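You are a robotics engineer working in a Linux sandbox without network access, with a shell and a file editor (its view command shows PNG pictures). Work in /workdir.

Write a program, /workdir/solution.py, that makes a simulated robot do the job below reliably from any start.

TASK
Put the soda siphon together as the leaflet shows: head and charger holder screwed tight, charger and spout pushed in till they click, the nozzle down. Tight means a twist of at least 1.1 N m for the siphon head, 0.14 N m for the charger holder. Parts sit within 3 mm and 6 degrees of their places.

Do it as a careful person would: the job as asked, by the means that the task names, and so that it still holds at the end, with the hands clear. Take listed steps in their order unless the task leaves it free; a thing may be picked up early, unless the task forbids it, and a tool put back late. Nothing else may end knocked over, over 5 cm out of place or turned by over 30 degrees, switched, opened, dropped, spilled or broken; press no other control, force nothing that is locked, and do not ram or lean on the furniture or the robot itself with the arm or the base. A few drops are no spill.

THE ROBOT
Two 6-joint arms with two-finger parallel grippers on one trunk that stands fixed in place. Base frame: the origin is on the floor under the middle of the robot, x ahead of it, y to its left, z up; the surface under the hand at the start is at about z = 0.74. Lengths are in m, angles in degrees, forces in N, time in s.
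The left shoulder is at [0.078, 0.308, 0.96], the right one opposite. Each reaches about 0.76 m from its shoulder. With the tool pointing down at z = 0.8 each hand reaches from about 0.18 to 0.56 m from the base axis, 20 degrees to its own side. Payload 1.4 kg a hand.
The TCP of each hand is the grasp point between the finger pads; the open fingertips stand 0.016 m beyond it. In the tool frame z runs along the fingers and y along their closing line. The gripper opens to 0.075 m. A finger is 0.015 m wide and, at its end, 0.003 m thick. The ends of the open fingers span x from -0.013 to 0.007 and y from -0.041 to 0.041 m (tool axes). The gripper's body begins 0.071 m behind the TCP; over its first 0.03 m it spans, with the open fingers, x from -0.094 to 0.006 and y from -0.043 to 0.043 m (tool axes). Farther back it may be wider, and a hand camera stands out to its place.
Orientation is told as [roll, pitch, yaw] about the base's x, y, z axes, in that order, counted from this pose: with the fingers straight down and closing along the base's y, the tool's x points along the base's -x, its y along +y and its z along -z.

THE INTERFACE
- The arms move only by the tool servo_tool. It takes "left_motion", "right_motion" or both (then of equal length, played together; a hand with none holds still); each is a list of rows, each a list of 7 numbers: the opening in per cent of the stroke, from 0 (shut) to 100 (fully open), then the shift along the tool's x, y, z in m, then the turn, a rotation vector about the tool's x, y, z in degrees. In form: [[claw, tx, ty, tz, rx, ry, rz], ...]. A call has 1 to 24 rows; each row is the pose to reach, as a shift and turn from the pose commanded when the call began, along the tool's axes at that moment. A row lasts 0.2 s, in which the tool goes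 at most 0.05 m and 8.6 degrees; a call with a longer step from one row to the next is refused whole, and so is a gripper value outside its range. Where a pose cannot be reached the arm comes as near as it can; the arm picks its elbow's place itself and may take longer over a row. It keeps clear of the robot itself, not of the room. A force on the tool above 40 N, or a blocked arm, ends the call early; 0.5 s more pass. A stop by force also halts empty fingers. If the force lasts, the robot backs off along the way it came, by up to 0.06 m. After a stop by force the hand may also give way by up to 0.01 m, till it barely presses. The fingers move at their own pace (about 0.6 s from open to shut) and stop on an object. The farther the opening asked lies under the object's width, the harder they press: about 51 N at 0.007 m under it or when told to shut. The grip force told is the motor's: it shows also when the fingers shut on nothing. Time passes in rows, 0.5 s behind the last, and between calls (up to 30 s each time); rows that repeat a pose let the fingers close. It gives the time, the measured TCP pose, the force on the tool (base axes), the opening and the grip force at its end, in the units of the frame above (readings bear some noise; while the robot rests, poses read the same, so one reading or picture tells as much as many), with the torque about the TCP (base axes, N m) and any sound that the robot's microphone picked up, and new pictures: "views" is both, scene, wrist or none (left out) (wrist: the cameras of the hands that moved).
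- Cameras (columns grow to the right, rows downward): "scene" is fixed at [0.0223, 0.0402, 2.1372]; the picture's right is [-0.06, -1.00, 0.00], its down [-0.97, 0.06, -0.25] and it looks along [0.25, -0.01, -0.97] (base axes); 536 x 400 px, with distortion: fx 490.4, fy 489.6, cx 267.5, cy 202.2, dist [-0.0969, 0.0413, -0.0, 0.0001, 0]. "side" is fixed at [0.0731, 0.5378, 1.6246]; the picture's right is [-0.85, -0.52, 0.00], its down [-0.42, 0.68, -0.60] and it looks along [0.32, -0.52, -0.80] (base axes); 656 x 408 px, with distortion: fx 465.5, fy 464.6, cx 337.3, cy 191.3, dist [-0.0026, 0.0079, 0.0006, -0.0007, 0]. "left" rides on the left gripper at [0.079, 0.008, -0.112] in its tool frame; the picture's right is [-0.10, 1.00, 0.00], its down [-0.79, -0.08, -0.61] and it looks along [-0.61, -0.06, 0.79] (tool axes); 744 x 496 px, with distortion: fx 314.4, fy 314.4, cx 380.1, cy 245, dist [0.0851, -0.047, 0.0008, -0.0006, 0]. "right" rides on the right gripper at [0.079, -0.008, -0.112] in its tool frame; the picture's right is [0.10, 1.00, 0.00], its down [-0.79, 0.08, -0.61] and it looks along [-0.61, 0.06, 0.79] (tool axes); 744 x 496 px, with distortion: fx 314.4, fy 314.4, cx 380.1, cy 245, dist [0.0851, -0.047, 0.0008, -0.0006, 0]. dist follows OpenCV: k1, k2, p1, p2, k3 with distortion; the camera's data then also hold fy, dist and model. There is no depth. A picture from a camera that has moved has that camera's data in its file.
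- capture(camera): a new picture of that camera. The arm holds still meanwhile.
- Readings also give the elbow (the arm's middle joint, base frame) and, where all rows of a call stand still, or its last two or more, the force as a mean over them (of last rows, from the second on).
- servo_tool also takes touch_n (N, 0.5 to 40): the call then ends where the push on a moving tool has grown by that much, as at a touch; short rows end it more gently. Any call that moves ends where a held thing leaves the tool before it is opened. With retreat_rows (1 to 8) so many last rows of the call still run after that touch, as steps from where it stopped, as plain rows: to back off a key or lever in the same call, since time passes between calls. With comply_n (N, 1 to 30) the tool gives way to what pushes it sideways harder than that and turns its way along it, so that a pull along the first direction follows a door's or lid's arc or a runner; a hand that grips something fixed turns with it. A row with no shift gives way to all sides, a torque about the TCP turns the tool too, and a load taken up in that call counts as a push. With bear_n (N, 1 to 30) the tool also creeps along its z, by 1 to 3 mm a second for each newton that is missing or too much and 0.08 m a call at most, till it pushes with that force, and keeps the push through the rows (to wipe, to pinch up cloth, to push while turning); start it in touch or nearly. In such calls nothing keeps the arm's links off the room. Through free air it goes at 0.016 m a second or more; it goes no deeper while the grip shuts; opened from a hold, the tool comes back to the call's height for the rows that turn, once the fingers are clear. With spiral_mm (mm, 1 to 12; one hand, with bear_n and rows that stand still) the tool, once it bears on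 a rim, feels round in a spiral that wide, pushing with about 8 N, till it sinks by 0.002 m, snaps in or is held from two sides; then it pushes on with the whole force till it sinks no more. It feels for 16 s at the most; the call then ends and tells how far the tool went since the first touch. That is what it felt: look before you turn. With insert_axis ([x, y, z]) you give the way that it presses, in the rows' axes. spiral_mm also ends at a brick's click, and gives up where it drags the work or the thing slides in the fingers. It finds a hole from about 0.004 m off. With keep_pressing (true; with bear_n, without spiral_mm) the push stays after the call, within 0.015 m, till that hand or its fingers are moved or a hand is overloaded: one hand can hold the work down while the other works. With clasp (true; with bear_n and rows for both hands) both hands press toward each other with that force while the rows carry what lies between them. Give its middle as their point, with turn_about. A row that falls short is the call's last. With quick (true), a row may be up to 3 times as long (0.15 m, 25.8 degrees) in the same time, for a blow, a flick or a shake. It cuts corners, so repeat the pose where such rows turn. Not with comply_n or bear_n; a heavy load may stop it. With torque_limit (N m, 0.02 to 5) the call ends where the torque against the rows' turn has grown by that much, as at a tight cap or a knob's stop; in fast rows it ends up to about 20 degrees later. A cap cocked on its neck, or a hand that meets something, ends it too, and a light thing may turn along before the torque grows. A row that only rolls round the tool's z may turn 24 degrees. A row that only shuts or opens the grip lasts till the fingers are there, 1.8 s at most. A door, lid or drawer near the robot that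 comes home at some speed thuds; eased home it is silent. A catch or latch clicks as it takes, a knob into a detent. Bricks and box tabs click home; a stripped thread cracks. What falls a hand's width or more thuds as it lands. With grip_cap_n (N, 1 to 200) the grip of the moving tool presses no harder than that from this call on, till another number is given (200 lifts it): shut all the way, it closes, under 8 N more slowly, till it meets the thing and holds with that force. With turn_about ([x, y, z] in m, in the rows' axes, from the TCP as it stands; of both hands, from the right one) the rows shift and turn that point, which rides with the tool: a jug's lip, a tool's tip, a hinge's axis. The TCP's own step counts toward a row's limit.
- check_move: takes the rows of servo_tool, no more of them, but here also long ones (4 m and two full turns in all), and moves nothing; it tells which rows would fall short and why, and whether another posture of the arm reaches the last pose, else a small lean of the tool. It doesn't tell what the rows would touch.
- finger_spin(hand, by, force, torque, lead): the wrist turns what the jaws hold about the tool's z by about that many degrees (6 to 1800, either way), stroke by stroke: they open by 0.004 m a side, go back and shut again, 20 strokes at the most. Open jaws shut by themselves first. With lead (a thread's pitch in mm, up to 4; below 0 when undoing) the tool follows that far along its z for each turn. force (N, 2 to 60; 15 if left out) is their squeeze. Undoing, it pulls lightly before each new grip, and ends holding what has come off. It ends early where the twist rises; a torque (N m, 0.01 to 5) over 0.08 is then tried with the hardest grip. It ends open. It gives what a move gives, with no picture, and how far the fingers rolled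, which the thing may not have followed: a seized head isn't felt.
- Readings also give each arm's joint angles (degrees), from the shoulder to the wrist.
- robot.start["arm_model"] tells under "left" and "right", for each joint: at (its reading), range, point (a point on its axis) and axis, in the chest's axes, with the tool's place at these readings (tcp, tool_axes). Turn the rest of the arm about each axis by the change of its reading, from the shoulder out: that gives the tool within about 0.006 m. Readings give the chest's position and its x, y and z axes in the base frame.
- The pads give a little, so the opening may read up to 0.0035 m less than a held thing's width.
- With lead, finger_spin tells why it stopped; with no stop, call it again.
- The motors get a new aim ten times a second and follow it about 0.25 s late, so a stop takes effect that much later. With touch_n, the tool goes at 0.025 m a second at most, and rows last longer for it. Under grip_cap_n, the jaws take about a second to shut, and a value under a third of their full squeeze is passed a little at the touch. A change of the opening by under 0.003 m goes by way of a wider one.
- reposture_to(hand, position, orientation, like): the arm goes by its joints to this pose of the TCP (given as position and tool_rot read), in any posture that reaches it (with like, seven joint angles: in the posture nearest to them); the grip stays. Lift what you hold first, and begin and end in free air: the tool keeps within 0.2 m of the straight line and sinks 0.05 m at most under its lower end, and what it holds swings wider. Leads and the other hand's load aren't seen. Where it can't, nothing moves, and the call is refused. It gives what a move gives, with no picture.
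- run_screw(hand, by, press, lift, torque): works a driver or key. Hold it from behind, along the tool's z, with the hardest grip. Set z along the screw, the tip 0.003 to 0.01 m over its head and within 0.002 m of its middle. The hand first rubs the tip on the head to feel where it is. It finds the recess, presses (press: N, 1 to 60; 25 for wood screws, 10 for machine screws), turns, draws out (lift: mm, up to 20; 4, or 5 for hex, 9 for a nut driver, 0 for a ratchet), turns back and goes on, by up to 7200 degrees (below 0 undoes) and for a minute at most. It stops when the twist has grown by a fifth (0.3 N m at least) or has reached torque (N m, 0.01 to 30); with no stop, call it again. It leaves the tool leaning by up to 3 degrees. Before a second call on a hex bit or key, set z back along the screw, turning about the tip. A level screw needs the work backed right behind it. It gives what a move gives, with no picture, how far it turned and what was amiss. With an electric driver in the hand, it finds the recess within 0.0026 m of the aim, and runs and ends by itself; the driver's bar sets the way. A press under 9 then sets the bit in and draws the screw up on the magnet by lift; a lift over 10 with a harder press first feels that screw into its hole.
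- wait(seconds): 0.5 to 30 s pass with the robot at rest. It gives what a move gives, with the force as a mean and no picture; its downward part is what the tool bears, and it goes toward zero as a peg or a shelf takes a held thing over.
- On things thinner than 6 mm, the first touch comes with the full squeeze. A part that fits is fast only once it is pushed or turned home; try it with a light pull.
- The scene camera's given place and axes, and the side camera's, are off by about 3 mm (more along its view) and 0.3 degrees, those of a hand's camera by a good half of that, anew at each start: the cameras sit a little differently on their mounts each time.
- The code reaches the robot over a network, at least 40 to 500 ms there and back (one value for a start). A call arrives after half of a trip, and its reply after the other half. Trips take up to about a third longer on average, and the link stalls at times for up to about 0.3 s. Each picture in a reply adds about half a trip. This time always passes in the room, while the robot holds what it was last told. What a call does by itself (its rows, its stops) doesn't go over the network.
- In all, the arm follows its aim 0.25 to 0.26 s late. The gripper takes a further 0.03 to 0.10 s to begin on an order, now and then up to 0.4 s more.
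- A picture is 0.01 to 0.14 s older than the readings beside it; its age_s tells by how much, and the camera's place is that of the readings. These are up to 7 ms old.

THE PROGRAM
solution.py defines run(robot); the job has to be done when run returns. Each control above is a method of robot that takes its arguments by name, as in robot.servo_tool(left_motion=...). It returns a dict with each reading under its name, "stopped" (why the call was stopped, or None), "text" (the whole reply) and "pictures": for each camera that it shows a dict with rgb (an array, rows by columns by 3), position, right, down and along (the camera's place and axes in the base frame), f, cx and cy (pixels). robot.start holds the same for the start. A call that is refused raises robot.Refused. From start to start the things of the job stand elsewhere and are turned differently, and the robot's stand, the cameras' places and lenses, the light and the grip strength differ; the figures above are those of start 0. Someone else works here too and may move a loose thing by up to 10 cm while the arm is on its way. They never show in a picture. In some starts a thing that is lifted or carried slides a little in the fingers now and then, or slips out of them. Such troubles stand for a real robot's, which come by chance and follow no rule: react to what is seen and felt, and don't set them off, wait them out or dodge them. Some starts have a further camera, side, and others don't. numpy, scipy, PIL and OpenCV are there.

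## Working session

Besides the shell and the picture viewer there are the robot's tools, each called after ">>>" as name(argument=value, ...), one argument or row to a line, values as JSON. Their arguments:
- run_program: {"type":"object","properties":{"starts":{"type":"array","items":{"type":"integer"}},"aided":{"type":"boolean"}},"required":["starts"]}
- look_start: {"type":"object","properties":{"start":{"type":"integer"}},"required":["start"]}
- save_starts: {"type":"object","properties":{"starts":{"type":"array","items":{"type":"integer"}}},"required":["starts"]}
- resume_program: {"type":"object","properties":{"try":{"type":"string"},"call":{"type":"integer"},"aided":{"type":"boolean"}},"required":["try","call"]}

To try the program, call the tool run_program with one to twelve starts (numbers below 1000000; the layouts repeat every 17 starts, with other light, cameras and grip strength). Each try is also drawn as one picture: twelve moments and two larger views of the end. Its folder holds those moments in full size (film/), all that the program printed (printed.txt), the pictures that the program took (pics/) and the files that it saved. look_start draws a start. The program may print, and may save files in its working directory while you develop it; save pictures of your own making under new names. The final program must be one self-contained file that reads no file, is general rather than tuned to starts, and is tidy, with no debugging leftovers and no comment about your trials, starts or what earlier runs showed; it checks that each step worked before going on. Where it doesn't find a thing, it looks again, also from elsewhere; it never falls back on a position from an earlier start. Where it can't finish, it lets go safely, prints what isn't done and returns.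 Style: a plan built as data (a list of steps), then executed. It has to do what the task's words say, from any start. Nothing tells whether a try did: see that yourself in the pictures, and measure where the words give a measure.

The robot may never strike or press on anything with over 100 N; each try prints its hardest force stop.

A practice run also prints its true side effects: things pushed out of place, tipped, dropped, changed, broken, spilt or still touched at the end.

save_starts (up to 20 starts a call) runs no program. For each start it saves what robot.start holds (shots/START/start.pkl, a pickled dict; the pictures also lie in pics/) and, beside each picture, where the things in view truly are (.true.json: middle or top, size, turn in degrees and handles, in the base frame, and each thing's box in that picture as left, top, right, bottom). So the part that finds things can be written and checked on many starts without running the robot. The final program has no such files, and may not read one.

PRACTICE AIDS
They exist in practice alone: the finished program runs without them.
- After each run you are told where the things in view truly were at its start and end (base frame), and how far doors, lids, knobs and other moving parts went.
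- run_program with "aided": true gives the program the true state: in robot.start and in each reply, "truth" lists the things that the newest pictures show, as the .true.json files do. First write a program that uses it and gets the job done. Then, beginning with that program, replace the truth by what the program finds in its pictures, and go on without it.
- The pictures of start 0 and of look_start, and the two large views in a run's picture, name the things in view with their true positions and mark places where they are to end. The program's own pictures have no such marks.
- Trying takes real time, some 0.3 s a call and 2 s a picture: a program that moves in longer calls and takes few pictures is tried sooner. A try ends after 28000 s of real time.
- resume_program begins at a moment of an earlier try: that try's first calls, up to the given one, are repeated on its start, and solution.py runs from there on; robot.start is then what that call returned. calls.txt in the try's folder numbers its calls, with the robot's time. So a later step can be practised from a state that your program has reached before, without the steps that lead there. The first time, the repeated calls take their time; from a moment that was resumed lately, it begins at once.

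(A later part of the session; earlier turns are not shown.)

```bash
cd /workdir; cat src/e_vision.py src/f_find.py
```

```text
# ---------------------------------------------------------------- seeing

def ramp(x, zero, one):
    return np.clip((x - zero) / (one - zero), 0, 1)


# How well a colour suits a surface, from its brightness v and its green and blue shares g and b; the table is 1.
COLOURS = {
    "black": lambda v, g, b: ramp(v, 0.7, 0.42) * ramp(b, 0.55, 0.75) * ramp(b, 1.6, 1.3),
    "red": lambda v, g, b: ramp(g, 0.78, 0.58) * ramp(b - g, -0.16, -0.08),
    "orange": lambda v, g, b: ramp(g, 0.74, 0.62) * ramp(b - g, -0.08, -0.16) * ramp(v, 0.4, 0.7),
    "gold": lambda v, g, b: ramp(g, 0.58, 0.68) * ramp(b - g, -0.2, -0.38),
    "wood": lambda v, g, b: ramp(g, 0.58, 0.68) * ramp(b - g, -0.07, -0.16) * ramp(b - g, -0.48, -0.36),
    "blue": lambda v, g, b: ramp(b, 1.18, 1.52),
    "paper": lambda v, g, b: ramp(v, 0.95, 1.3) * ramp(b, 0.65, 0.8) * ramp(b, 1.4, 1.2),
    "white top": lambda v, g, b: ramp(v, 0.75, 1.1) * ramp(b, 0.65, 0.8) * ramp(b, 1.4, 1.2) * ramp(
        v / (cv2.morphologyEx(v, cv2.MORPH_OPEN, np.ones((27, 27))) + 0.01), 1.04, 1.22),
    "white": lambda v, g, b: ramp(v, 0.2, 0.4) * ramp(b, 0.65, 0.8) * ramp(b, 1.4, 1.2),
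}
LOOKS_LIKE = {"hand": "black", "black top": "black", "hole": "black", "gold top": "gold"}
PALETTE = [LOOKS_LIKE.get(s, s) for s in SURFACES]
NONE, HAND = SURFACES.index("none"), SURFACES.index("hand")


def sample(image, uv):
    """Bilinear samples at an array of pixels with three dimensions."""
    uv = uv.astype(np.float32)
    return cv2.remap(image, uv[..., 0], uv[..., 1], cv2.INTER_LINEAR, borderMode=cv2.BORDER_REPLICATE)


def windows(image, uv, reach):
    """The square patches around some pixels."""
    uv = np.round(uv).astype(int)
    low = uv.min(0)
    crop = cv2.warpAffine(image, np.c_[np.eye(2), reach - low], (uv.max(0) - low + 2 * reach + 1).tolist(),
                          flags=cv2.INTER_NEAREST)
    return sliding_window_view(crop, (2 * reach + 1,) * 2)[uv[:, 1] - low[1], uv[:, 0] - low[0]]


class View:
    """A hand camera's picture, with its colours told against the table's."""

    def __init__(self, side, picture, grey):
        self.side, self.camera, self.lens = side, side + " camera", Lens(picture)
        self.image = picture["rgb"].astype(np.float32) / np.float32(grey)
        self.maps = {}

    def colour(self, name):
        if "shares" not in self.maps:
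            red, green, blue = cv2.split(cv2.GaussianBlur(self.image, (0, 0), 0.7))
            self.maps["shares"] = (np.maximum(np.maximum(red, green), blue), (green + 0.05) / (red + 0.05),
                                   (blue + 0.05) / (red + 0.05))
        if name not in self.maps:
            self.maps[name] = COLOURS[name](*self.maps["shares"])
        return self.maps[name]

    def edges(self):
        """Each pixel's edge strength times the cosine and the sine of twice its direction."""
        if "edges" not in self.maps:
            tone = cv2.GaussianBlur(np.sqrt(self.image + 0.05), (0, 0), 0.8)
            gx, gy = cv2.Sobel(tone, -1, 1, 0, scale=0.125), cv2.Sobel(tone, -1, 0, 1, scale=0.125)
            xx, yy, xy = (cv2.transform(a * b, np.ones((1, 3))) for a, b in ((gx, gx), (gy, gy), (gx, gy)))
            size = np.sqrt(xx + yy) + 1e-6
            gain = 1 / (size * (size + 0.025))
            self.maps["edges"] = ((xx - yy) * gain, 2 * xy * gain)
        return self.maps["edges"]

    def suits(self, outline, fetch):
        """How well the colours on both sides suit each point of an outline; fetch(map, points, side) reads a map."""
        result = None
        for a, b in set(zip(outline.inner, outline.outer)):
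            chosen, weight = np.flatnonzero((outline.inner == a) & (outline.outer == b)), np.float32(1)
            for own, far, side in ((PALETTE[a], PALETTE[b], -1), (PALETTE[b], PALETTE[a], 1)):
                if own in COLOURS:
                    weight = weight * (0.2 + 0.8 * fetch(self.colour(own), chosen, side))
                elif own == "none" and far in COLOURS and far != "white":
                    weight = weight * (1 - 0.7 * fetch(self.colour(far), chosen, side))
            if np.ndim(weight):
                result = np.ones((len(outline.uv),) + weight.shape[1:], np.float32) if result is None else result
                result[chosen] = weight
        return 1 if result is None else result


def scenery(belief, widths, camera, without=()):
    """All known shapes with their poses in a camera's axes."""
    back = inverse(belief.pose(camera))
    shapes = {name: SHAPES[name] for name in belief.things()}
    shapes.update({side: hand_shape(side, round(widths[side], 4)) for side in SIDES})
    return {name: (shape, back @ belief.pose(name)) for name, shape in shapes.items() if name not in without}


def cast(scene, rays):
    """Distance, surface and the number in the scene of what each ray from the camera meets first."""
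    depth, surface, number = np.full(len(rays), np.inf), np.zeros(len(rays), int), np.full(len(rays), -1)
    for i, (shape, T) in enumerate(scene):
        d, s = shape.cast(T, rays)
        nearer = d < depth
        depth[nearer], surface[nearer], number[nearer] = d[nearer], s[nearer], i
    return depth, surface, number


class Outline:
    """The visible edges of a shape whose pose T is given in the camera's axes."""

    def __init__(self, shape, T, lens, others, count=150):
        self.lens, self.points, self.share = lens, np.zeros((0, 3)), 0.0
        distance = max(norm(apply(T, shape.centre)), 0.06)
        spacing = max(2.2 * distance / lens.f[0], shape.radius / 50)
        points, tangents = shape.edges(origin(inverse(T)), spacing)
        seen, along = apply(T, points), tangents @ axes(T).T
        across = cross(unit(seen), along)
        keep = lens.inside(lens.pixels(seen), 4) & (norm(across) > 0.1)
        if not keep.any():
            return
        length = (norm(across) * spacing * lens.f[0] / norm(seen))[keep]
        points, tangents, seen, across = points[keep], tangents[keep], seen[keep], unit(across[keep])
        aside = across * 0.25 * distance / lens.f[0]
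        rays = unit(np.vstack([seen - aside, seen + aside]))
        depth, surface = (a.reshape(2, -1) for a in shape.cast(T, rays))
        own = (depth.max(0) > norm(seen) - MM) & (surface[0] != surface[1])
        points, tangents, seen, across = points[own], tangents[own], seen[own], across[own]
        depth, surface = depth[:, own], surface[:, own]
        wide = aside[own] * 6
        near, behind, _ = (a.reshape(2, -1) for a in cast(others, unit(np.vstack([seen - wide, seen + wide]))))
        surface = np.where((near < depth - MM) & (surface == NONE), behind, surface)
        looks = np.array(PALETTE)[surface]
        clear = (near.min(0) > norm(seen) - 3 * MM) & ~((looks[0] == looks[1]) & (behind == HAND).any(0))
        self.share = clear.sum() / max(len(clear), 1) * keep.mean()
        self.length = length[own] @ clear
        run = np.cumsum(length[own] * clear) / max(self.length / count, 1.5)
        chosen = np.flatnonzero(np.diff(np.floor(run), prepend=0))
        self.points, self.tangents = points[chosen], tangents[chosen]
        self.inner, self.outer = surface[:, chosen]
        self.across = across[chosen] @ axes(T)
        self.place(T)

    def place(self, T):
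        """Projects the same points for another pose: pixels, normals, and pixels per twist."""
        seen = apply(T, self.points)
        self.uv = self.lens.pixels(seen)
        by_shift = np.swapaxes(self.lens.pixels(seen[:, None] + 1e-5 * np.eye(3)) - self.uv[:, None], 1, 2) / 1e-5
        tangent = unit(rotate(by_shift, self.tangents @ axes(T).T))
        normal = tangent[:, ::-1] * [-1, 1]
        self.normal = normal * np.where(dot(normal, rotate(by_shift, self.across @ axes(T).T)) < 0, -1, 1)[:, None]
        self.by_twist = np.concatenate([by_shift, -by_shift @ skew(seen - origin(T))], -1)
        self.normal_by_twist = np.einsum("ni,nij->nj", self.normal, self.by_twist)


class Match:
    """A shape fitted to a picture. The pose is prior + root @ z, so z counts standard deviations."""

    def __init__(self, view, shape, prior, cov, others):
        self.view, self.shape, self.prior, self.others = view, shape, prior, others
        values, vectors = np.linalg.eigh(cov + spread(0.3, 0.2))
        self.root = vectors * np.sqrt(values)
        self.z, self.support, self.outline = np.zeros(6), 0.0, None

    def pose(self):
        return nudged(self.prior, self.root @ self.z)

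    def draw(self):
        self.outline = Outline(self.shape, self.pose(), self.view.lens, self.others)
        return len(self.outline.points) >= 12 and self.view.lens.inside(self.outline.uv).all()

    def blur(self):
        """How many pixels the prior leaves open."""
        return np.sqrt((norm(self.outline.by_twist @ self.root) ** 2).mean(0).max())

    def scan(self, reach, bends=True):
        """Tries all shifts within reach for a few changes of size and tilt, and keeps the best."""
        line, view = self.outline, self.view
        field = line.by_twist @ self.root
        mean = field.mean(0)
        still = np.linalg.svd(mean)[2][2:].T
        _, sizes, ways = np.linalg.svd(line.normal_by_twist @ self.root @ still, full_matrices=False)
        steps = np.minimum(2.0 * sizes[:3] / np.sqrt(len(field)) / 1.3, [5, 2, 1] if bends else 0).astype(int)
        trials = np.array(list(itertools.product(*(np.arange(-n, n + 1) * 2.2 / (n + 0.3) for n in steps))))
        trials = trials[norm(trials) < 2.9] @ ways[:3] @ still.T
        offsets = np.clip(np.round(np.einsum("nij,tj->tni", field, trials)), -25, 25).astype(int)
        slack = np.abs(offsets).max()
        angle = 2 * np.arctan2(line.normal[:, 1], line.normal[:, 0]).astype(np.float32)[:, None, None]
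        cos, sin = (windows(m, line.uv, reach + slack) for m in view.edges())
        response = np.maximum(cos * np.cos(angle) + sin * np.sin(angle), 0) * view.suits(
            line, lambda m, i, side: windows(m, line.uv[i] + 2 * side * line.normal[i], reach + slack))
        response = cv2.dilate(response.reshape(-1, response.shape[2]), np.ones((3, 3))).reshape(response.shape)
        patches = sliding_window_view(response, (2 * reach + 1,) * 2, axis=(1, 2))
        shifts = np.stack(np.meshgrid(*[np.arange(-reach, reach + 1)] * 2), -1) @ np.linalg.pinv(mean).T
        best = -np.inf
        for trial, offset in zip(trials, offsets + slack):
            fit = cv2.blur(patches[np.arange(len(offset)), offset[:, 1], offset[:, 0]].mean(0), (2, 2), anchor=(0, 0))
            score = fit - dot(self.z + trial + shifts, self.z + trial + shifts) / 150
            if score.max() > best:
                best, at = score.max(), np.unravel_index(score.argmax(), score.shape)
                z, self.support = self.z + trial + shifts[at], fit[at]
        self.z = z

    def probe(self, reach):
        """The distance along each normal to the likeliest edge, and how good that edge is."""
        line, view = self.outline, self.view
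        s = np.arange(-reach - 1.25, reach + 1.3, 0.5)
        path = line.uv[:, None] + s[:, None] * line.normal[:, None]
        beside = (line.normal[:, ::-1] * [-1, 1])[:, None]
        profile = sum(sample(view.image, path + k * beside) for k in (-1, 0, 1)) / 3
        step = norm(profile[:, 3:] - profile[:, :-3])
        s, path = (s[3:] + s[:-3]) / 2, (path[:, 3:] + path[:, :-3]) / 2
        angle = 2 * np.arctan2(line.normal[:, 1], line.normal[:, 0])[:, None]
        cos, sin = (sample(m, path) for m in view.edges())
        good = np.maximum(cos * np.cos(angle) + sin * np.sin(angle), 0) * view.suits(
            line, lambda m, i, side: sample(m, path[i] + 2 * side * line.normal[i, None]))
        peak = (step[:, 1:-1] >= step[:, 2:]) & (step[:, 1:-1] > step[:, :-2])
        score = peak * good[:, 1:-1] * np.sqrt(step[:, 1:-1]) * np.exp(-0.5 * (s[1:-1] / (0.8 * reach)) ** 2)
        rows, i = np.arange(len(score)), score.argmax(1) + 1
        a, b, c = step[rows, i - 1], step[rows, i], step[rows, i + 1]
        found = score.max(1) > 0
        return np.where(found, s[i] + 0.25 * (a - c) / np.minimum(a - 2 * b + c, -1e-6), 0), found * good[rows, i]

    def settle(self, reach):
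        """One round of robust least squares on the edges near the outline."""
        self.outline.place(self.pose())
        gap, good = self.probe(reach)
        J = self.outline.normal_by_twist
        A, start = J @ self.root, self.z
        trust = good * min(self.outline.length / 6, 40) / len(gap) / max(0.5, reach / 3) ** 2
        for _ in range(5):
            miss = gap - A @ (self.z - start)
            weight = trust / (1 + (miss / (reach / 3)) ** 2)
            self.z = np.linalg.solve(A.T @ (weight[:, None] * A) + np.eye(6), A.T @ (weight * (gap + A @ start)))
        self.support = float(np.mean(good * ramp(np.abs(gap - A @ (self.z - start)), 1.6, 0.6)))
        self.information, self.pull = J.T @ (weight[:, None] * J), J.T @ (weight * (gap + A @ start))

    def find(self, guess=None, reach=70):
        """Looks near the guess, or as far around the prior as that leaves open. False if the shape is out of view."""
        if guess is not None:
            self.z = np.linalg.solve(self.root, twist_to(self.prior, guess))
        if not self.draw():
            return False
        if self.blur() > 1.2:
            self.scan(int(min(3.5 * self.blur() + 2, reach)))
        return True

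    def polish(self):
        for reaches in ((4, 3), (2, 1.5, 1.5)):
            if not self.draw():
                self.support = 0.0
                return
            for reach in reaches:
                self.settle(reach)

    def evidence(self):
        """The fit as information, no surer than shapes and lenses allow."""
        T = self.pose()
        middle = apply(T, self.outline.points.mean(0))
        floor = spread(0.12 + 0.7 * norm(middle), 0.3)
        floor[:3, :3] += np.outer(middle, middle) * 0.005 ** 2
        M = carry(origin(T) - middle)
        soften = np.linalg.inv(np.eye(6) + self.information @ M @ floor @ M.T)
        return soften @ self.information, soften @ self.pull


# ---------------------------------------------------------------- finding the things

BENCH = ((0.13, 0.64), (-0.58, 0.48))
LYING = {"tube": pose((0, 0, 4 * MM), turn(Y, 86))}
# name: its colour, the middle of that colour in the thing (mm), half its width (mm), turns to try (degrees)
MARKS = {
    "bottle": ("red", (0, 0, 70), 30, [0]),
    "gasket": ("orange", (0, 0, 4), 14, [0]),
    "foot": ("black", (0, 0, 10), 40, [0]),
    "block": ("wood", (0, 0, 28), 45, range(0, 180, 20)),
    "tube": ("blue", (0, 0, 148), 11, range(0, 360, 15)),
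    "sleeve": ("white top", (0, 0, 56), 17, [0]),
    "holder": ("black", (0, 0, 40), 16, [0]),
    "charger": ("gold", (0, 0, 38), 10, [0]),
    "head": ("gold", (52, 0, 50), 9, range(0, 360, 20)),
    "spout": ("black", (-18, 0, 0), 10, range(0, 360, 20)),
}
ENOUGH = {"bottle": 0.4, "gasket": 0.4, "foot": 0.35, "block": 0.35, "tube": 0.3, "sleeve": 0.35, "holder": 0.4,
          "charger": 0.35, "head": 0.3, "spout": 0.3, "left": 0.3, "right": 0.3}


def resting_poses(name):
    """The ways a thing may rest, as poses over the point (0, 0) of the table, with how far each may be off."""
    turns = MARKS[name][3]
    free = np.ptp(turns) / len(turns)
    if name == "tube":
        ways = [(LYING[name], spread((60, 60, 0.7), (0.5, 0.5, free))),
                (pose((0, 0, 8 * MM), turn(Y, 21)), spread((60, 60, 5), (6, 6, 6)))]
    elif name == "spout":
        ways = [(pose((0, 0, 47.4 * MM)), spread((60, 60, 1.5), (3, 2, free)))]
    else:
        ways = [(np.eye(4), spread((60, 60, 0.1), (0.1, 0.1, free)))]
    return [(pose((0, 0, TABLE), turn(Z, yaw)) @ T, cov) for T, cov in ways for yaw in turns]


def patches_of(view, camera, scene, colour, height, size, count):
    """Places at this height over the table where the picture shows an unexplained patch of a colour."""
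    cell = 3 * MM
    grid = np.stack(np.meshgrid(*(np.arange(*span, cell) for span in BENCH), [height]), -1)[:, :, 0]
    seen = apply(inverse(camera), grid)
    uv = view.lens.pixels(seen)
    level = sample(view.colour(colour), uv) * view.lens.inside(uv)
    lit = level > 0.1
    depth, surface, _ = cast(scene, unit(seen[lit]))
    level[lit] *= (depth > norm(seen[lit]) - 15 * MM) & (np.array(PALETTE)[surface] != colour)
    scale = size * MM / cell
    level = cv2.morphologyEx(level, cv2.MORPH_CLOSE, np.ones((2 * int(min(scale, 5)) + 1,) * 2))
    blob = cv2.GaussianBlur(level, (0, 0), 0.6 * scale) - 0.9 * cv2.GaussianBlur(level, (0, 0), 1.8 * scale)
    peaks = (blob >= cv2.dilate(blob, np.ones((2 * int(scale) + 1,) * 2))) & (blob > 0.1)
    return grid[peaks][np.argsort(-blob[peaks])[:count]]


class Eyes:
    """Keeps the belief in step with the hand cameras' pictures."""

    def __init__(self, belief, widths, grey):
        self.belief, self.widths, self.grey = belief, widths, grey

    def view(self, side, picture):
        return View(side, picture, self.grey[side])

    def learn_grey(self, side, shots):
        """The table's colour in this camera: the middle of the brighter half of the table's middle."""
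        grid = np.stack(np.meshgrid(np.linspace(0.2, 0.46, 40), np.linspace(-0.3, 0.2, 60), [TABLE]), -1).reshape(-1, 3)
        colours = []
        for camera, picture in shots:
            lens = Lens(picture)
            uv = lens.pixels(apply(inverse(camera), grid))
            u, v = uv[lens.inside(uv) & (uv[:, 1] < 200)].astype(int).T
            colours.append(picture["rgb"][v, u])
        colours = np.vstack(colours).astype(float) + 1
        shade = colours / colours.mean(1, keepdims=True)
        self.grey[side] = np.median(shade, 0) * np.percentile(colours.mean(1), 60)

    def match(self, view, name, belief=None):
        belief = belief or self.belief
        scene = scenery(belief, self.widths, view.camera)
        shape, _ = scene.pop(name)
        prior, J = belief.relative(name, view.camera)
        match = Match(view, shape, prior, J @ belief.P @ J.T, list(scene.values()))
        match.name, match.J = name, J
        return match

    def accept(self, match):
        self.belief.update(match.J, *match.evidence())

    def track(self, view, name):
        """Refines a known thing. True if it is seen, False if it should show but does not, else None."""
        match = self.match(view, name)
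        if not match.find() or match.outline.share < 0.25:
            return None
        plain = match.outline.share > 0.6 and match.blur() < 20
        match.polish()
        self.note(view, match)
        if match.support > 0.85 * ENOUGH[name] and match.outline.share > 0.2 and norm(match.z) < 5.5:
            self.accept(match)
            return True
        return False if plain and (match.support < 0.6 * ENOUGH[name] or norm(match.z) > 5.5) else None

    def note(self, view, match):
        pass

    def candidates(self, view, name, near=None):
        """The best fit for each likely place of a thing that rests on the table, best first."""
        colour, mark, size, _ = MARKS[name]
        belief = self.belief.copy()
        belief.forget(name)
        camera, scene = belief.pose(view.camera), list(scenery(belief, self.widths, view.camera).values())
        found = []
        for height, ways in itertools.groupby(resting_poses(name), lambda w: round(apply(w[0], np.array(mark) * MM)[2], 3)):
            ways = list(ways)
            for place in patches_of(view, camera, scene, colour, height, size, 3):
                if near is not None and norm((place - near)[:2]) > 0.17:
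                    continue
                trials = []
                for T, cov in ways:
                    belief.put(name, shifted(T, place - apply(T, np.array(mark) * MM)), cov)
                    match = self.match(view, name, belief)
                    match.start = belief.local[name], cov
                    if match.draw() and match.outline.share > 0.45:
                        reach = int(4 + (0.5 * size + 3) * MM * view.lens.f[0] / norm(place - origin(camera)))
                        match.scan(reach, bends=len(ways) == 1)
                        trials.append(match)
                trials = sorted(trials, key=lambda m: -m.support)[:3]
                for match in trials:
                    if match.draw():
                        match.scan(5)
                    match.polish()
                trials = [m for m in trials if m.support > 0 and m.outline.share > 0.45]
                found += sorted(trials, key=lambda m: -m.support)[:1]
        return sorted(found, key=lambda m: -m.support)

    def adopt(self, match):
        self.belief.put(match.name, *match.start)
        self.accept(match)

    def track_all(self, view, names=None):
        """Refines the known things, the surest to be told first; returns what was told of each."""
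        return {name: self.track(view, name) for name in MARKS
                if name in self.belief.local and (names is None or name in names)}

    def track_fingers(self, view):
        """The fingers show where the camera sits on its hand."""
        return self.track(view, view.side)


class Shot:
    """A picture with the postures that it was taken in."""

    def __init__(self, eyes, side, picture):
        self.side, self.picture = side, picture
        self.q, self.heading = dict(eyes.belief.q), dict(eyes.belief.heading)

    def recall(self, eyes):
        for side in SIDES:
            eyes.belief.moved(side, self.q[side])
        eyes.belief.heading = dict(self.heading)
        return eyes.view(self.side, self.picture)


def find_leaflet(eyes, shots):
    """Tries all places of the leaning sheet for a border that is white inside and not outside."""
    share, zero = np.linspace(0.02, 0.98, 30), np.zeros(30)
    border = [(np.c_[zero + out, (share - 0.5) * 420], 1) for out in (5, 295)]
    border += [(np.c_[share * 300, zero + y], 1) for y in (-205, 205)]
    border += [(np.c_[zero + out, (share - 0.5) * 420], -1) for out in (-8, 308)]
    border += [(np.c_[share * 300, zero + y], -1) for y in (-218, 218)]
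    up, across = np.vstack([b[0] for b in border]).T
    points, signs = np.c_[up * 0.543, across, up * 0.84] * MM, np.repeat([b[1] for b in border], 30)
    x, y, yaw = (a.ravel() for a in np.meshgrid(np.arange(0.46, 0.66, 0.007), np.arange(-0.22, 0.22, 0.008), [-3, 0, 3]))
    poses, score = pose(np.c_[x, y, 0 * x + TABLE], turn(Z, yaw)), 0
    for shot in shots:
        view = shot.recall(eyes)
        uv = view.lens.pixels(apply(inverse(eyes.belief.pose(view.camera)) @ poses, points))
        white = cv2.GaussianBlur(view.colour("paper"), (0, 0), 1.5)
        score = score + (sample(white, uv) * view.lens.inside(uv)) @ signs
    eyes.belief.put("leaflet", poses[score.argmax()], spread(0, 0))


def find_in_shots(eyes, shots, name):
    """Adopts the place of a thing that most of the pictures agree on."""
    best = None
    for shot in shots:
        for match in eyes.candidates(shot.recall(eyes), name)[:1]:
            if match.support < ENOUGH[name]:
                continue
            trial = Eyes(eyes.belief.copy(), eyes.widths, eyes.grey)
            trial.adopt(match)
            votes = [trial.track(other.recall(trial), name) for other in shots if other is not shot]
            merit = match.support - ENOUGH[name] + 0.1 * votes.count(True) - 0.15 * votes.count(False)
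            if merit > (best[0] if best else 0):
                best = merit, trial.belief
        if best and best[0] > 0.3:
            break
    if best:
        vars(eyes.belief).update(vars(best[1]))
    return bool(best)


def read_survey(eyes, shots):
    """Finds the things, and the arms' errors with them, from pictures of the whole table."""
    belief, now = eyes.belief, Shot(eyes, None, None)
    for side in SIDES:
        eyes.learn_grey(side, [(belief.arm_at(side, s.q[side])[0] @ MOUNTS[side], s.picture)
                               for s in shots if s.side == side])
    for shot in shots:
        view = shot.recall(eyes)
        eyes.track_fingers(view)
        eyes.track_all(view)
        for name in ("bottle", "gasket", "foot", "block"):
            if name not in belief.local:
                for match in eyes.candidates(view, name)[:1]:
                    if match.support > ENOUGH[name] + 0.15 and match.outline.share > 0.7:
                        eyes.adopt(match)
    belief.P = belief.first_doubt.copy()
    for name in belief.things():
        belief.loosen(name, spread((8, 8, 0.1), (0.1, 0.1, 3)))
    for side in SIDES:
        for name in (side + " offset", side + " base"):
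            belief.P[belief.slot[name], belief.slot[name]] *= 0.25
    for shot in shots:
        view = shot.recall(eyes)
        eyes.track_fingers(view)
        eyes.track_all(view)
    find_leaflet(eyes, shots)
    for name in ("bottle", "gasket", "foot", "block", "spout", "tube", "head", "charger", "holder", "sleeve"):
        if name not in belief.local:
            find_in_shots(eyes, shots, name)
    for side in SIDES:
        belief.moved(side, now.q[side])
    belief.heading = now.heading
```

```bash
cd /workdir; cat src/g_space.py src/h_motion.py
```

```text
# ---------------------------------------------------------------- keeping clear

# Balls (x, y, z, radius) in mm that fill a finger, with y counted from its inner face, and the rest of the hand.
FINGER_BALLS = np.array([
    (-4, 1.3, 14.5, 1.6), (4, 1.3, 14.5, 1.6), (-8.5, 2, 8, 2.2), (3, 2.4, 8, 2.5), (-13.5, 2.5, 0, 2.7), (-5, 3, 0, 3),
    (2, 3.3, 0, 3.3), (-19, 3, -9, 3.2), (-9, 3.8, -9, 4), (1, 4.4, -9, 4.5), (-26, 4, -20, 4.5), (-13, 5, -20, 5.3),
    (-1, 6.5, -20, 6.5), (-36, 5, -33, 5.3), (-20, 7, -33, 7.2), (-3, 9, -33, 9), (-55, 7, -51, 7.5), (-38, 8, -48, 8.5),
    (-22, 10, -48, 10), (-5, 13, -48, 12), (-84, 13, -65, 10), (-62, 13, -63, 11), (-36, 13, -61, 12), (-6, 14, -61, 12)])
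BODY_BALLS = np.array([(x, y, -67, 8) for x in (-6, -30) for y in (-24, -8, 8, 24)]
                      + [(x, y, -89, 20) for x in (-16, -44, -74) for y in (-25, 0, 25)]
                      + [(-44, 0, -118, 33), (-44, 0, -150, 35), (15, 0, -125, 13), (48, 0, -125, 13)])
HAND_BALLS = 2 * len(FINGER_BALLS) + len(BODY_BALLS) + 1
PLATE = Shape(Hull(box((-150, 162), (-440, 440), (798, 857)), "hand"))
SURROUNDINGS = Shape(*(Hull(box((-500, 300), (side * near, side * 1200), (-100, top)), "none")
                       for side in (-1, 1) for near, top in ((465, 60), (550, 130))),
                     *(Hull(box((-20, 300), (side * 480, side * 1200), (0, 270)), "none") for side in (-1, 1)),
                     Hull(box((190, 400), (-1200, 1200), (-100, 1000)), "none"))


def hand_balls(side, width):
    finger = FINGER_BALLS + [0, width / 2 / MM, 0, 0]
    return np.vstack([finger, finger * [1, -1, 1, 1], BODY_BALLS, (87, 8 * OUTWARD[side], -122, 23)]) * MM


def robot_balls(belief, side, q, width, load=None):
    """Centres and radii of balls that fill an arm in these postures: the hand, its load, then the links."""
    T, joints = belief.arm_at(side, q)
    balls = hand_balls(side, width)
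    if load is not None:
        shape, local = load
        balls = np.vstack([balls, np.c_[apply(local, shape.filling[:, :3]), shape.filling[:, 3]]])
    wrist = apply(T, WRIST)
    motor = wrist + unit(joints[..., 4, :] - wrist) * 50 * MM
    line = lambda a, b, n: [joints[..., a, :] + s * (joints[..., b, :] - joints[..., a, :]) for s in np.arange(n) / n]
    links = np.stack([wrist, motor, (motor + joints[..., 3, :]) / 2] + line(3, 2, 6) + line(2, 1, 5), -2)
    radii = np.r_[balls[:, 3], np.array([36, 38, 38, 42] + [36] * 5 + [50] + [40] * 4) * MM]
    return np.concatenate([apply(T, balls[:, :3]), links], -2), radii


class Room:
    """The clearances of one arm, with a given opening and load, from everything else."""
    FAR = 0.05

    def __init__(self, belief, widths, side, width=None, without=()):
        self.belief, self.side, self.width = belief, side, widths[side] if width is None else width
        carried = {s: belief.load(s) for s in SIDES}
        loads = {s: (SHAPES[n], belief.local[n]) if n and n not in without else None for s, n in carried.items()}
        self.load = loads[side]
        self.shapes = {n: (SHAPES[n], belief.pose(n)) for n in belief.things()
                       if n not in without and n not in carried.values()}
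        self.shapes["plate"] = PLATE, np.eye(4)
        if "leaflet" in belief.local:
            self.shapes["surroundings"] = SURROUNDINGS, pose(origin(belief.pose("leaflet")))
        other = OTHER[side]
        self.other = robot_balls(belief, other, belief.q[other], widths[other], loads[other])
        self.names = list(self.shapes) + ["table", "arm"]

    def gaps(self, q):
        """For each posture, the gap to each of self.names; at most FAR."""
        centres, radii = robot_balls(self.belief, self.side, np.atleast_2d(q), self.width, self.load)
        gaps = [shape.gap(T, centres, radii, self.FAR).min(1) for shape, T in self.shapes.values()]
        gaps.append((centres[..., 2] - radii).min(1) - TABLE)
        theirs, sizes = self.other
        reach = (radii + self.FAR)[:, None]
        near = ((centres > (theirs.T - sizes).min(1) - reach) & (centres < (theirs.T + sizes).max(1) + reach)).all(-1)
        apart = np.full(near.shape, np.inf)
        apart[near] = (cdist(centres[near], theirs) - sizes).min(1)
        gaps.append((apart - radii).min(1))
        return np.minimum(np.transpose(gaps), self.FAR)

    def needs(self, usual, **special):
        """Gaps to keep, in mm: the usual one, or a special one from things named."""
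        return np.array([special.get(name, usual + 8 * (name in ("arm", "plate"))) for name in self.names]) * MM


def joint_line(a, b, degrees=2.0):
    count = int(np.degrees(norm((b - a) * [1, 1, 1, 0.6, 0.6, 0.4])) / degrees) + 1
    return a + np.arange(1, count + 1)[:, None] / count * (b - a)


def effort(a, b):
    return np.degrees(norm((b - a) * [1, 1, 1, 0.6, 0.6, 0.4]))


def tool_turns(tilts, azimuths, rolls=(0,)):
    """Turns of the tool: leaning from straight down toward an azimuth, then rolled about the fingers."""
    tilt, azimuth, roll = (a.ravel() for a in np.meshgrid(tilts, azimuths, rolls, indexing="ij"))
    return turn(Z, azimuth) @ turn(Y, -tilt) @ DOWN @ turn(Z, roll)


def route(room, start, goal):
    """Postures that lead clear from one posture to another, or None."""
    belief, side = room.belief, room.side
    ends = belief.arm_at(side, np.array([start, goal]))[0]

    def stations(q, T):
        shifts = [Z * up for up in (0.04, 0.08, 0.13, 0.19)] + [-T[:3, 2] * back + Z * up for back in (0.05, 0.1)
                                                                for up in (0, 0.06)]
        postures, room_left = belief.posture(side, shifted(T, np.array(shifts)))
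        raised = q + np.radians([(0, -12, 0, 0, 0, 0), (0, 0, -18, 0, 0, 0), (0, -20, -10, 10, 0, 0)])
        return [q, *postures[room_left > 1], *np.clip(raised, *(belief.chains[side].limits + [0.03, -0.03]).T)]

    places = np.array([(x, y * OUTWARD[side], z) for x in (0.26, 0.38) for y in (0.12, 0.25, 0.38) for z in (1.0, 1.1)])
    hubs, room_left = belief.posture(side, pose(places[:, None], tool_turns([10, 40], [0])).reshape(-1, 4, 4))
    nodes = np.array([start, goal, *stations(start, ends[0])[1:], *stations(goal, ends[1])[1:], *hubs[room_left > 1]])
    at_ends = room.gaps(np.array([start, goal]))
    for margin in (22, 12, 5):
        full = room.needs(margin)
        needs = lambda q: np.minimum(full, np.min(at_ends[:, None] - 1.5 * MM + 0.3 * MM * np.array(
            [effort(q, start), effort(q, goal)])[..., None], 0))
        usable = (room.gaps(nodes) >= needs(nodes)).all(1)
        cost = np.where(usable & usable[:, None], effort(nodes, nodes[:, None]) + 6, 0)
        cleared = set()
        for _ in range(120):
            before = dijkstra(cost, indices=0, return_predecessors=True)[1]
            if before[1] < 0:
                break
            chain = [1]
            while chain[0]:
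                chain.insert(0, before[chain[0]])
            for a, b in set(zip(chain, chain[1:])) - cleared:
                line = joint_line(nodes[a], nodes[b])
                if (room.gaps(line) < needs(line)).any():
                    cost[a, b] = cost[b, a] = 0
                    break
                cleared.add((a, b))
            else:
                return nodes[chain[1:]]
    return None


# ---------------------------------------------------------------- moving

STROKE = 0.075
STIFFNESS = np.array([80, 80, 80, 10, 10, 10])


class Trouble(Exception):
    """A step did not go as planned."""


class Drive:
    """The command of an arm's joints. They stick: a moving joint trails its command by middle +- band."""

    def __init__(self, q):
        self.command, self.known = q, True
        self.trail = np.radians([[0, 0.35], [-0.1, 0.95], [-0.15, 0.8], [0, 0.62], [0, 0.6], [0, 0.55]])
        self.P = np.tile(np.diag(np.radians([0.25, 0.15]) ** 2), (6, 1, 1))
        self.heading = np.zeros(6)

    def edge(self, heading):
        return self.trail[:, 0] + heading * self.trail[:, 1]

    def lead(self, q, change):
        """How far the command must run ahead for the joints to go on from q by this change."""
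        heading, lag = np.sign(change), self.command - q
        edge = self.edge(heading)
        taken_up = (heading == self.heading) & ((lag - edge) * heading > -0.5 * self.trail[:, 1])
        known = np.where(taken_up | ((lag - edge) * heading > 0), lag, edge - heading * np.radians(0.1))
        lead = edge + (known - edge) * np.exp(-np.abs(change) / np.radians(2))
        return np.where(np.abs(change) > np.radians(0.02), lead, lag)

    def learn(self, before, q):
        """Takes in where the joints came to rest after a move in free air."""
        moved, lag = np.abs(q - before) > np.radians(0.12), self.command - q
        self.heading = np.where(moved, np.sign(q - before), self.heading)
        if not self.known:
            self.command, self.known = q + np.where(moved, self.edge(self.heading), np.clip(lag, self.edge(-1), self.edge(1))), True
            self.P[:, 0, 0] += np.radians(0.25) ** 2
            return
        self.P += np.diag(np.radians([0.025, 0.012]) ** 2) * min(1 + effort(before, q), 30)
        H = np.c_[np.ones(6), self.heading] * moved[:, None]
        PH = rotate(self.P, H)
        gain = PH / (dot(H, PH) + np.radians(0.15) ** 2)[:, None]
        self.trail += gain * np.clip(lag - self.edge(self.heading), -0.015, 0.015)[:, None]
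        self.trail[:, 1] = np.clip(self.trail[:, 1], np.radians(0.15), np.radians(1.8))
        self.P -= gain[:, :, None] * PH[:, None, :]

    def lose(self, q):
        """The robot has changed the command by itself."""
        self.command, self.known, self.heading = q + self.trail[:, 0], False, np.zeros(6)


class Rig:
    """The robot with what is known of it, and its moves in true poses."""

    def __init__(self, robot):
        self.robot = robot
        self.chains = {side: Chain(robot.start, side) for side in SIDES}
        self.belief, self.widths = Belief(self.chains), {}
        self.eyes = Eyes(self.belief, self.widths, {})
        self.claw = {side: 100.0 for side in SIDES}
        self.grips, self.missing, self.heard = {}, {}, ""
        self.read(robot.start)
        self.drives = {side: Drive(self.belief.q[side]) for side in SIDES}

    def read(self, reply):
        self.reply = reply
        for side in SIDES:
            self.belief.moved(side, self.chains[side].read(reply))
            self.widths[side] = reply[side + "_width"]

    def call(self, name, **arguments):
        reply = getattr(self.robot, name)(**arguments)
        self.heard += str(reply.get("heard") or "")
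        if "clock" in reply:
            self.read(reply)
        return reply

    def feel_grips(self):
        """Fingers that have shut all the way have lost what they held."""
        for side in [side for side in self.grips if self.widths[side] < 2.5 * MM]:
            name = self.belief.load(side)
            del self.grips[side]
            if name:
                self.missing[name] = apply(self.belief.pose(name), SHAPES[name].centre)
                self.belief.forget(name)
            raise Trouble(f"the {name or 'siphon'} has slipped out of the fingers")

    def picture(self, side):
        return self.call("capture", camera=side)["pictures"][side]

    def commands(self, side, path, pace):
        """Joint commands, one to a row, that take the arm along a path of postures in spite of its sticking."""
        chain, drive = self.chains[side], copy.copy(self.drives[side])
        last, rows = self.belief.q[side], []
        for corner in path:
            change = corner - last
            dense = chain.frames(last + np.linspace(0, 1, 9)[:, None] * change)[0]
            steps = twist_to(dense[:-1], dense[1:])
            size = 8 * max(norm(steps[:, :3]).max() / 0.04, np.degrees(norm(steps[:, 3:]).max()) / 7)
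            count = int(max(size, effort(last, corner) / 8) / pace) + 1
            part = last + np.arange(1, count + 1)[:, None] / count * change + drive.lead(last, change)
            first = twist_to(*chain.frames(np.array([drive.command, part[0]]))[0])
            if norm(first[:3]) > 0.047 or np.degrees(norm(first[3:])) > 8.1:
                rows += list(np.linspace(drive.command, part[0], 4)[1:-1])
            rows += list(part)
            last, drive.command, drive.heading = corner, part[-1], np.sign(change)
        return np.array(rows)

    def rows(self, side, commands):
        now, *poses = self.chains[side].frames(np.vstack([self.drives[side].command, commands]))[0]
        steps = inverse(now) @ np.array(poses)
        return np.c_[np.full(len(steps), self.claw[side]), origin(steps), np.degrees(rot_log(axes(steps)))].tolist()

    def play(self, commands, **options):
        """Sends equally many commands to one arm or both; False if the call fell short."""
        for i in range(0, len(next(iter(commands.values()))), 24):
            motions = {side + "_motion": self.rows(side, rows[i:i + 24]) for side, rows in commands.items()}
            reply = self.call("servo_tool", **motions, **options)
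            done = not reply["stopped"] and "out of reach" not in reply["text"]
            for side, rows in commands.items():
                self.drives[side].command = rows[i:i + 24][-1]
                if not done:
                    self.drives[side].lose(self.belief.q[side])
            self.feel_grips()
            if not done:
                return False
        return True

    def follow(self, side, path, pace=0.8, free=True, rest=2, **options):
        """Runs along a path of postures. In free air the joints' lag is learnt from the readings."""
        path = np.vstack([self.belief.q[side], path])
        commands = self.commands(side, path[1:], pace)
        done = self.play({side: np.vstack([commands] + [commands[-1]] * rest)}, **options)
        if done and free and rest:
            self.drives[side].learn(path[-2], self.belief.q[side])
        return done

    def strain(self, side, force=(0, 0, 0), at=(0, 0, 0), torque=(0, 0, 0)):
        """What the command needs in addition for the hand to exert a force at a point of the room, and a torque."""
        q = self.belief.q[side]
        J = self.chains[side].jacobian(q + self.belief.joint_errors(side, q))[1]
        return np.r_[force, torque + np.cross(at - origin(self.belief.pose(side)), force)] @ J / STIFFNESS

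    def ramp(self, goals, rest=2):
        """Changes the commands of one arm or both evenly."""
        count = max(int(effort(self.drives[side].command, goal) / 2) + 1 for side, goal in goals.items())
        share = np.minimum(np.arange(1, count + rest + 1) / count, 1)[:, None]
        return self.play({side: self.drives[side].command * (1 - share) + goal * share for side, goal in goals.items()})

    def relax(self, *sides):
        """The arms cease to press."""
        self.ramp({side: self.belief.q[side] + self.drives[side].trail[:, 0] for side in sides})
        for side in sides:
            self.drives[side].heading = np.zeros(6)

    def miss(self, side, goal, point=(0, 0, 0)):
        """How far a point of the tool is from where it would be at the goal, and the tool's turn, in mm and degrees."""
        now = self.belief.pose(side)
        return (apply(now, point) - apply(goal, point)) / MM, np.degrees(norm(twist_to(now, goal)[3:]))

    def line(self, side, goal, step=0.03):
        """Postures on the straight way of the tool to a pose."""
        now = self.belief.pose(side)
        twist = twist_to(now, goal)
        count = int(max(norm(twist[:3]) / step, np.degrees(norm(twist[3:])) / 15)) + 1
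        path, room = self.belief.posture(side, nudged(now, twist * np.arange(1, count + 1)[:, None] / count))
        if room.min() < -1.5:
            raise Trouble(f"the {side} hand cannot reach its goal")
        return path

    def go(self, side, goal, pace=0.5, **options):
        """Straight to a pose."""
        return self.follow(side, self.line(side, goal), pace, **options)

    def trim(self, side, goal, mm, point=(0, 0, 0), loose=Z, tries=6):
        """Small moves until a point of the tool is within mm of its place, or within 2.5 mm along loose.
        Shoulder and elbow can only jump, so the wrist does the finest part."""
        for _ in range(tries):
            off, angle = self.miss(side, goal, point)
            across = np.eye(3) - np.outer(loose, loose)
            if abs(off @ loose) > 2.5 or angle > 1.5:
                self.go(side, goal, 0.15)
                continue
            if norm(across @ off) < mm:
                return True
            q = self.belief.q[side]
            T, J = self.chains[side].jacobian(q)
            reach = across @ (carry(rotate(axes(T), point)) @ J)[:3, 3:5]
            change = np.linalg.solve(reach.T @ reach + 0.03 ** 2 * np.eye(2), -reach.T @ off * MM)
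            if np.degrees(norm(change)) > 1.2:
                self.go(side, goal, 0.15)
                continue
            change[norm(reach.T) * np.abs(change) < 0.4 * mm * MM] = 0
            self.follow(side, q + np.r_[0, 0, 0, change, 0], 0.3)
        return False

    def travel(self, side, goal, pace=0.8):
        """Through free air to a posture."""
        for _ in range(3):
            path = route(Room(self.belief, self.widths, side), self.belief.q[side], goal)
            if path is None:
                break
            for i, corner in enumerate(path, 1):
                if not self.follow(side, corner, pace, rest=2 * (i == len(path))):
                    break
            else:
                return
        raise Trouble(f"the {side} arm finds no free way")

    def grip(self, side, width):
        """Sets the opening; 0 shuts the fingers on what is between them."""
        self.claw[side] = float(np.clip(width / STROKE * 100, 0, 100))
        return self.play({side: np.array([self.drives[side].command] * 2)})
```

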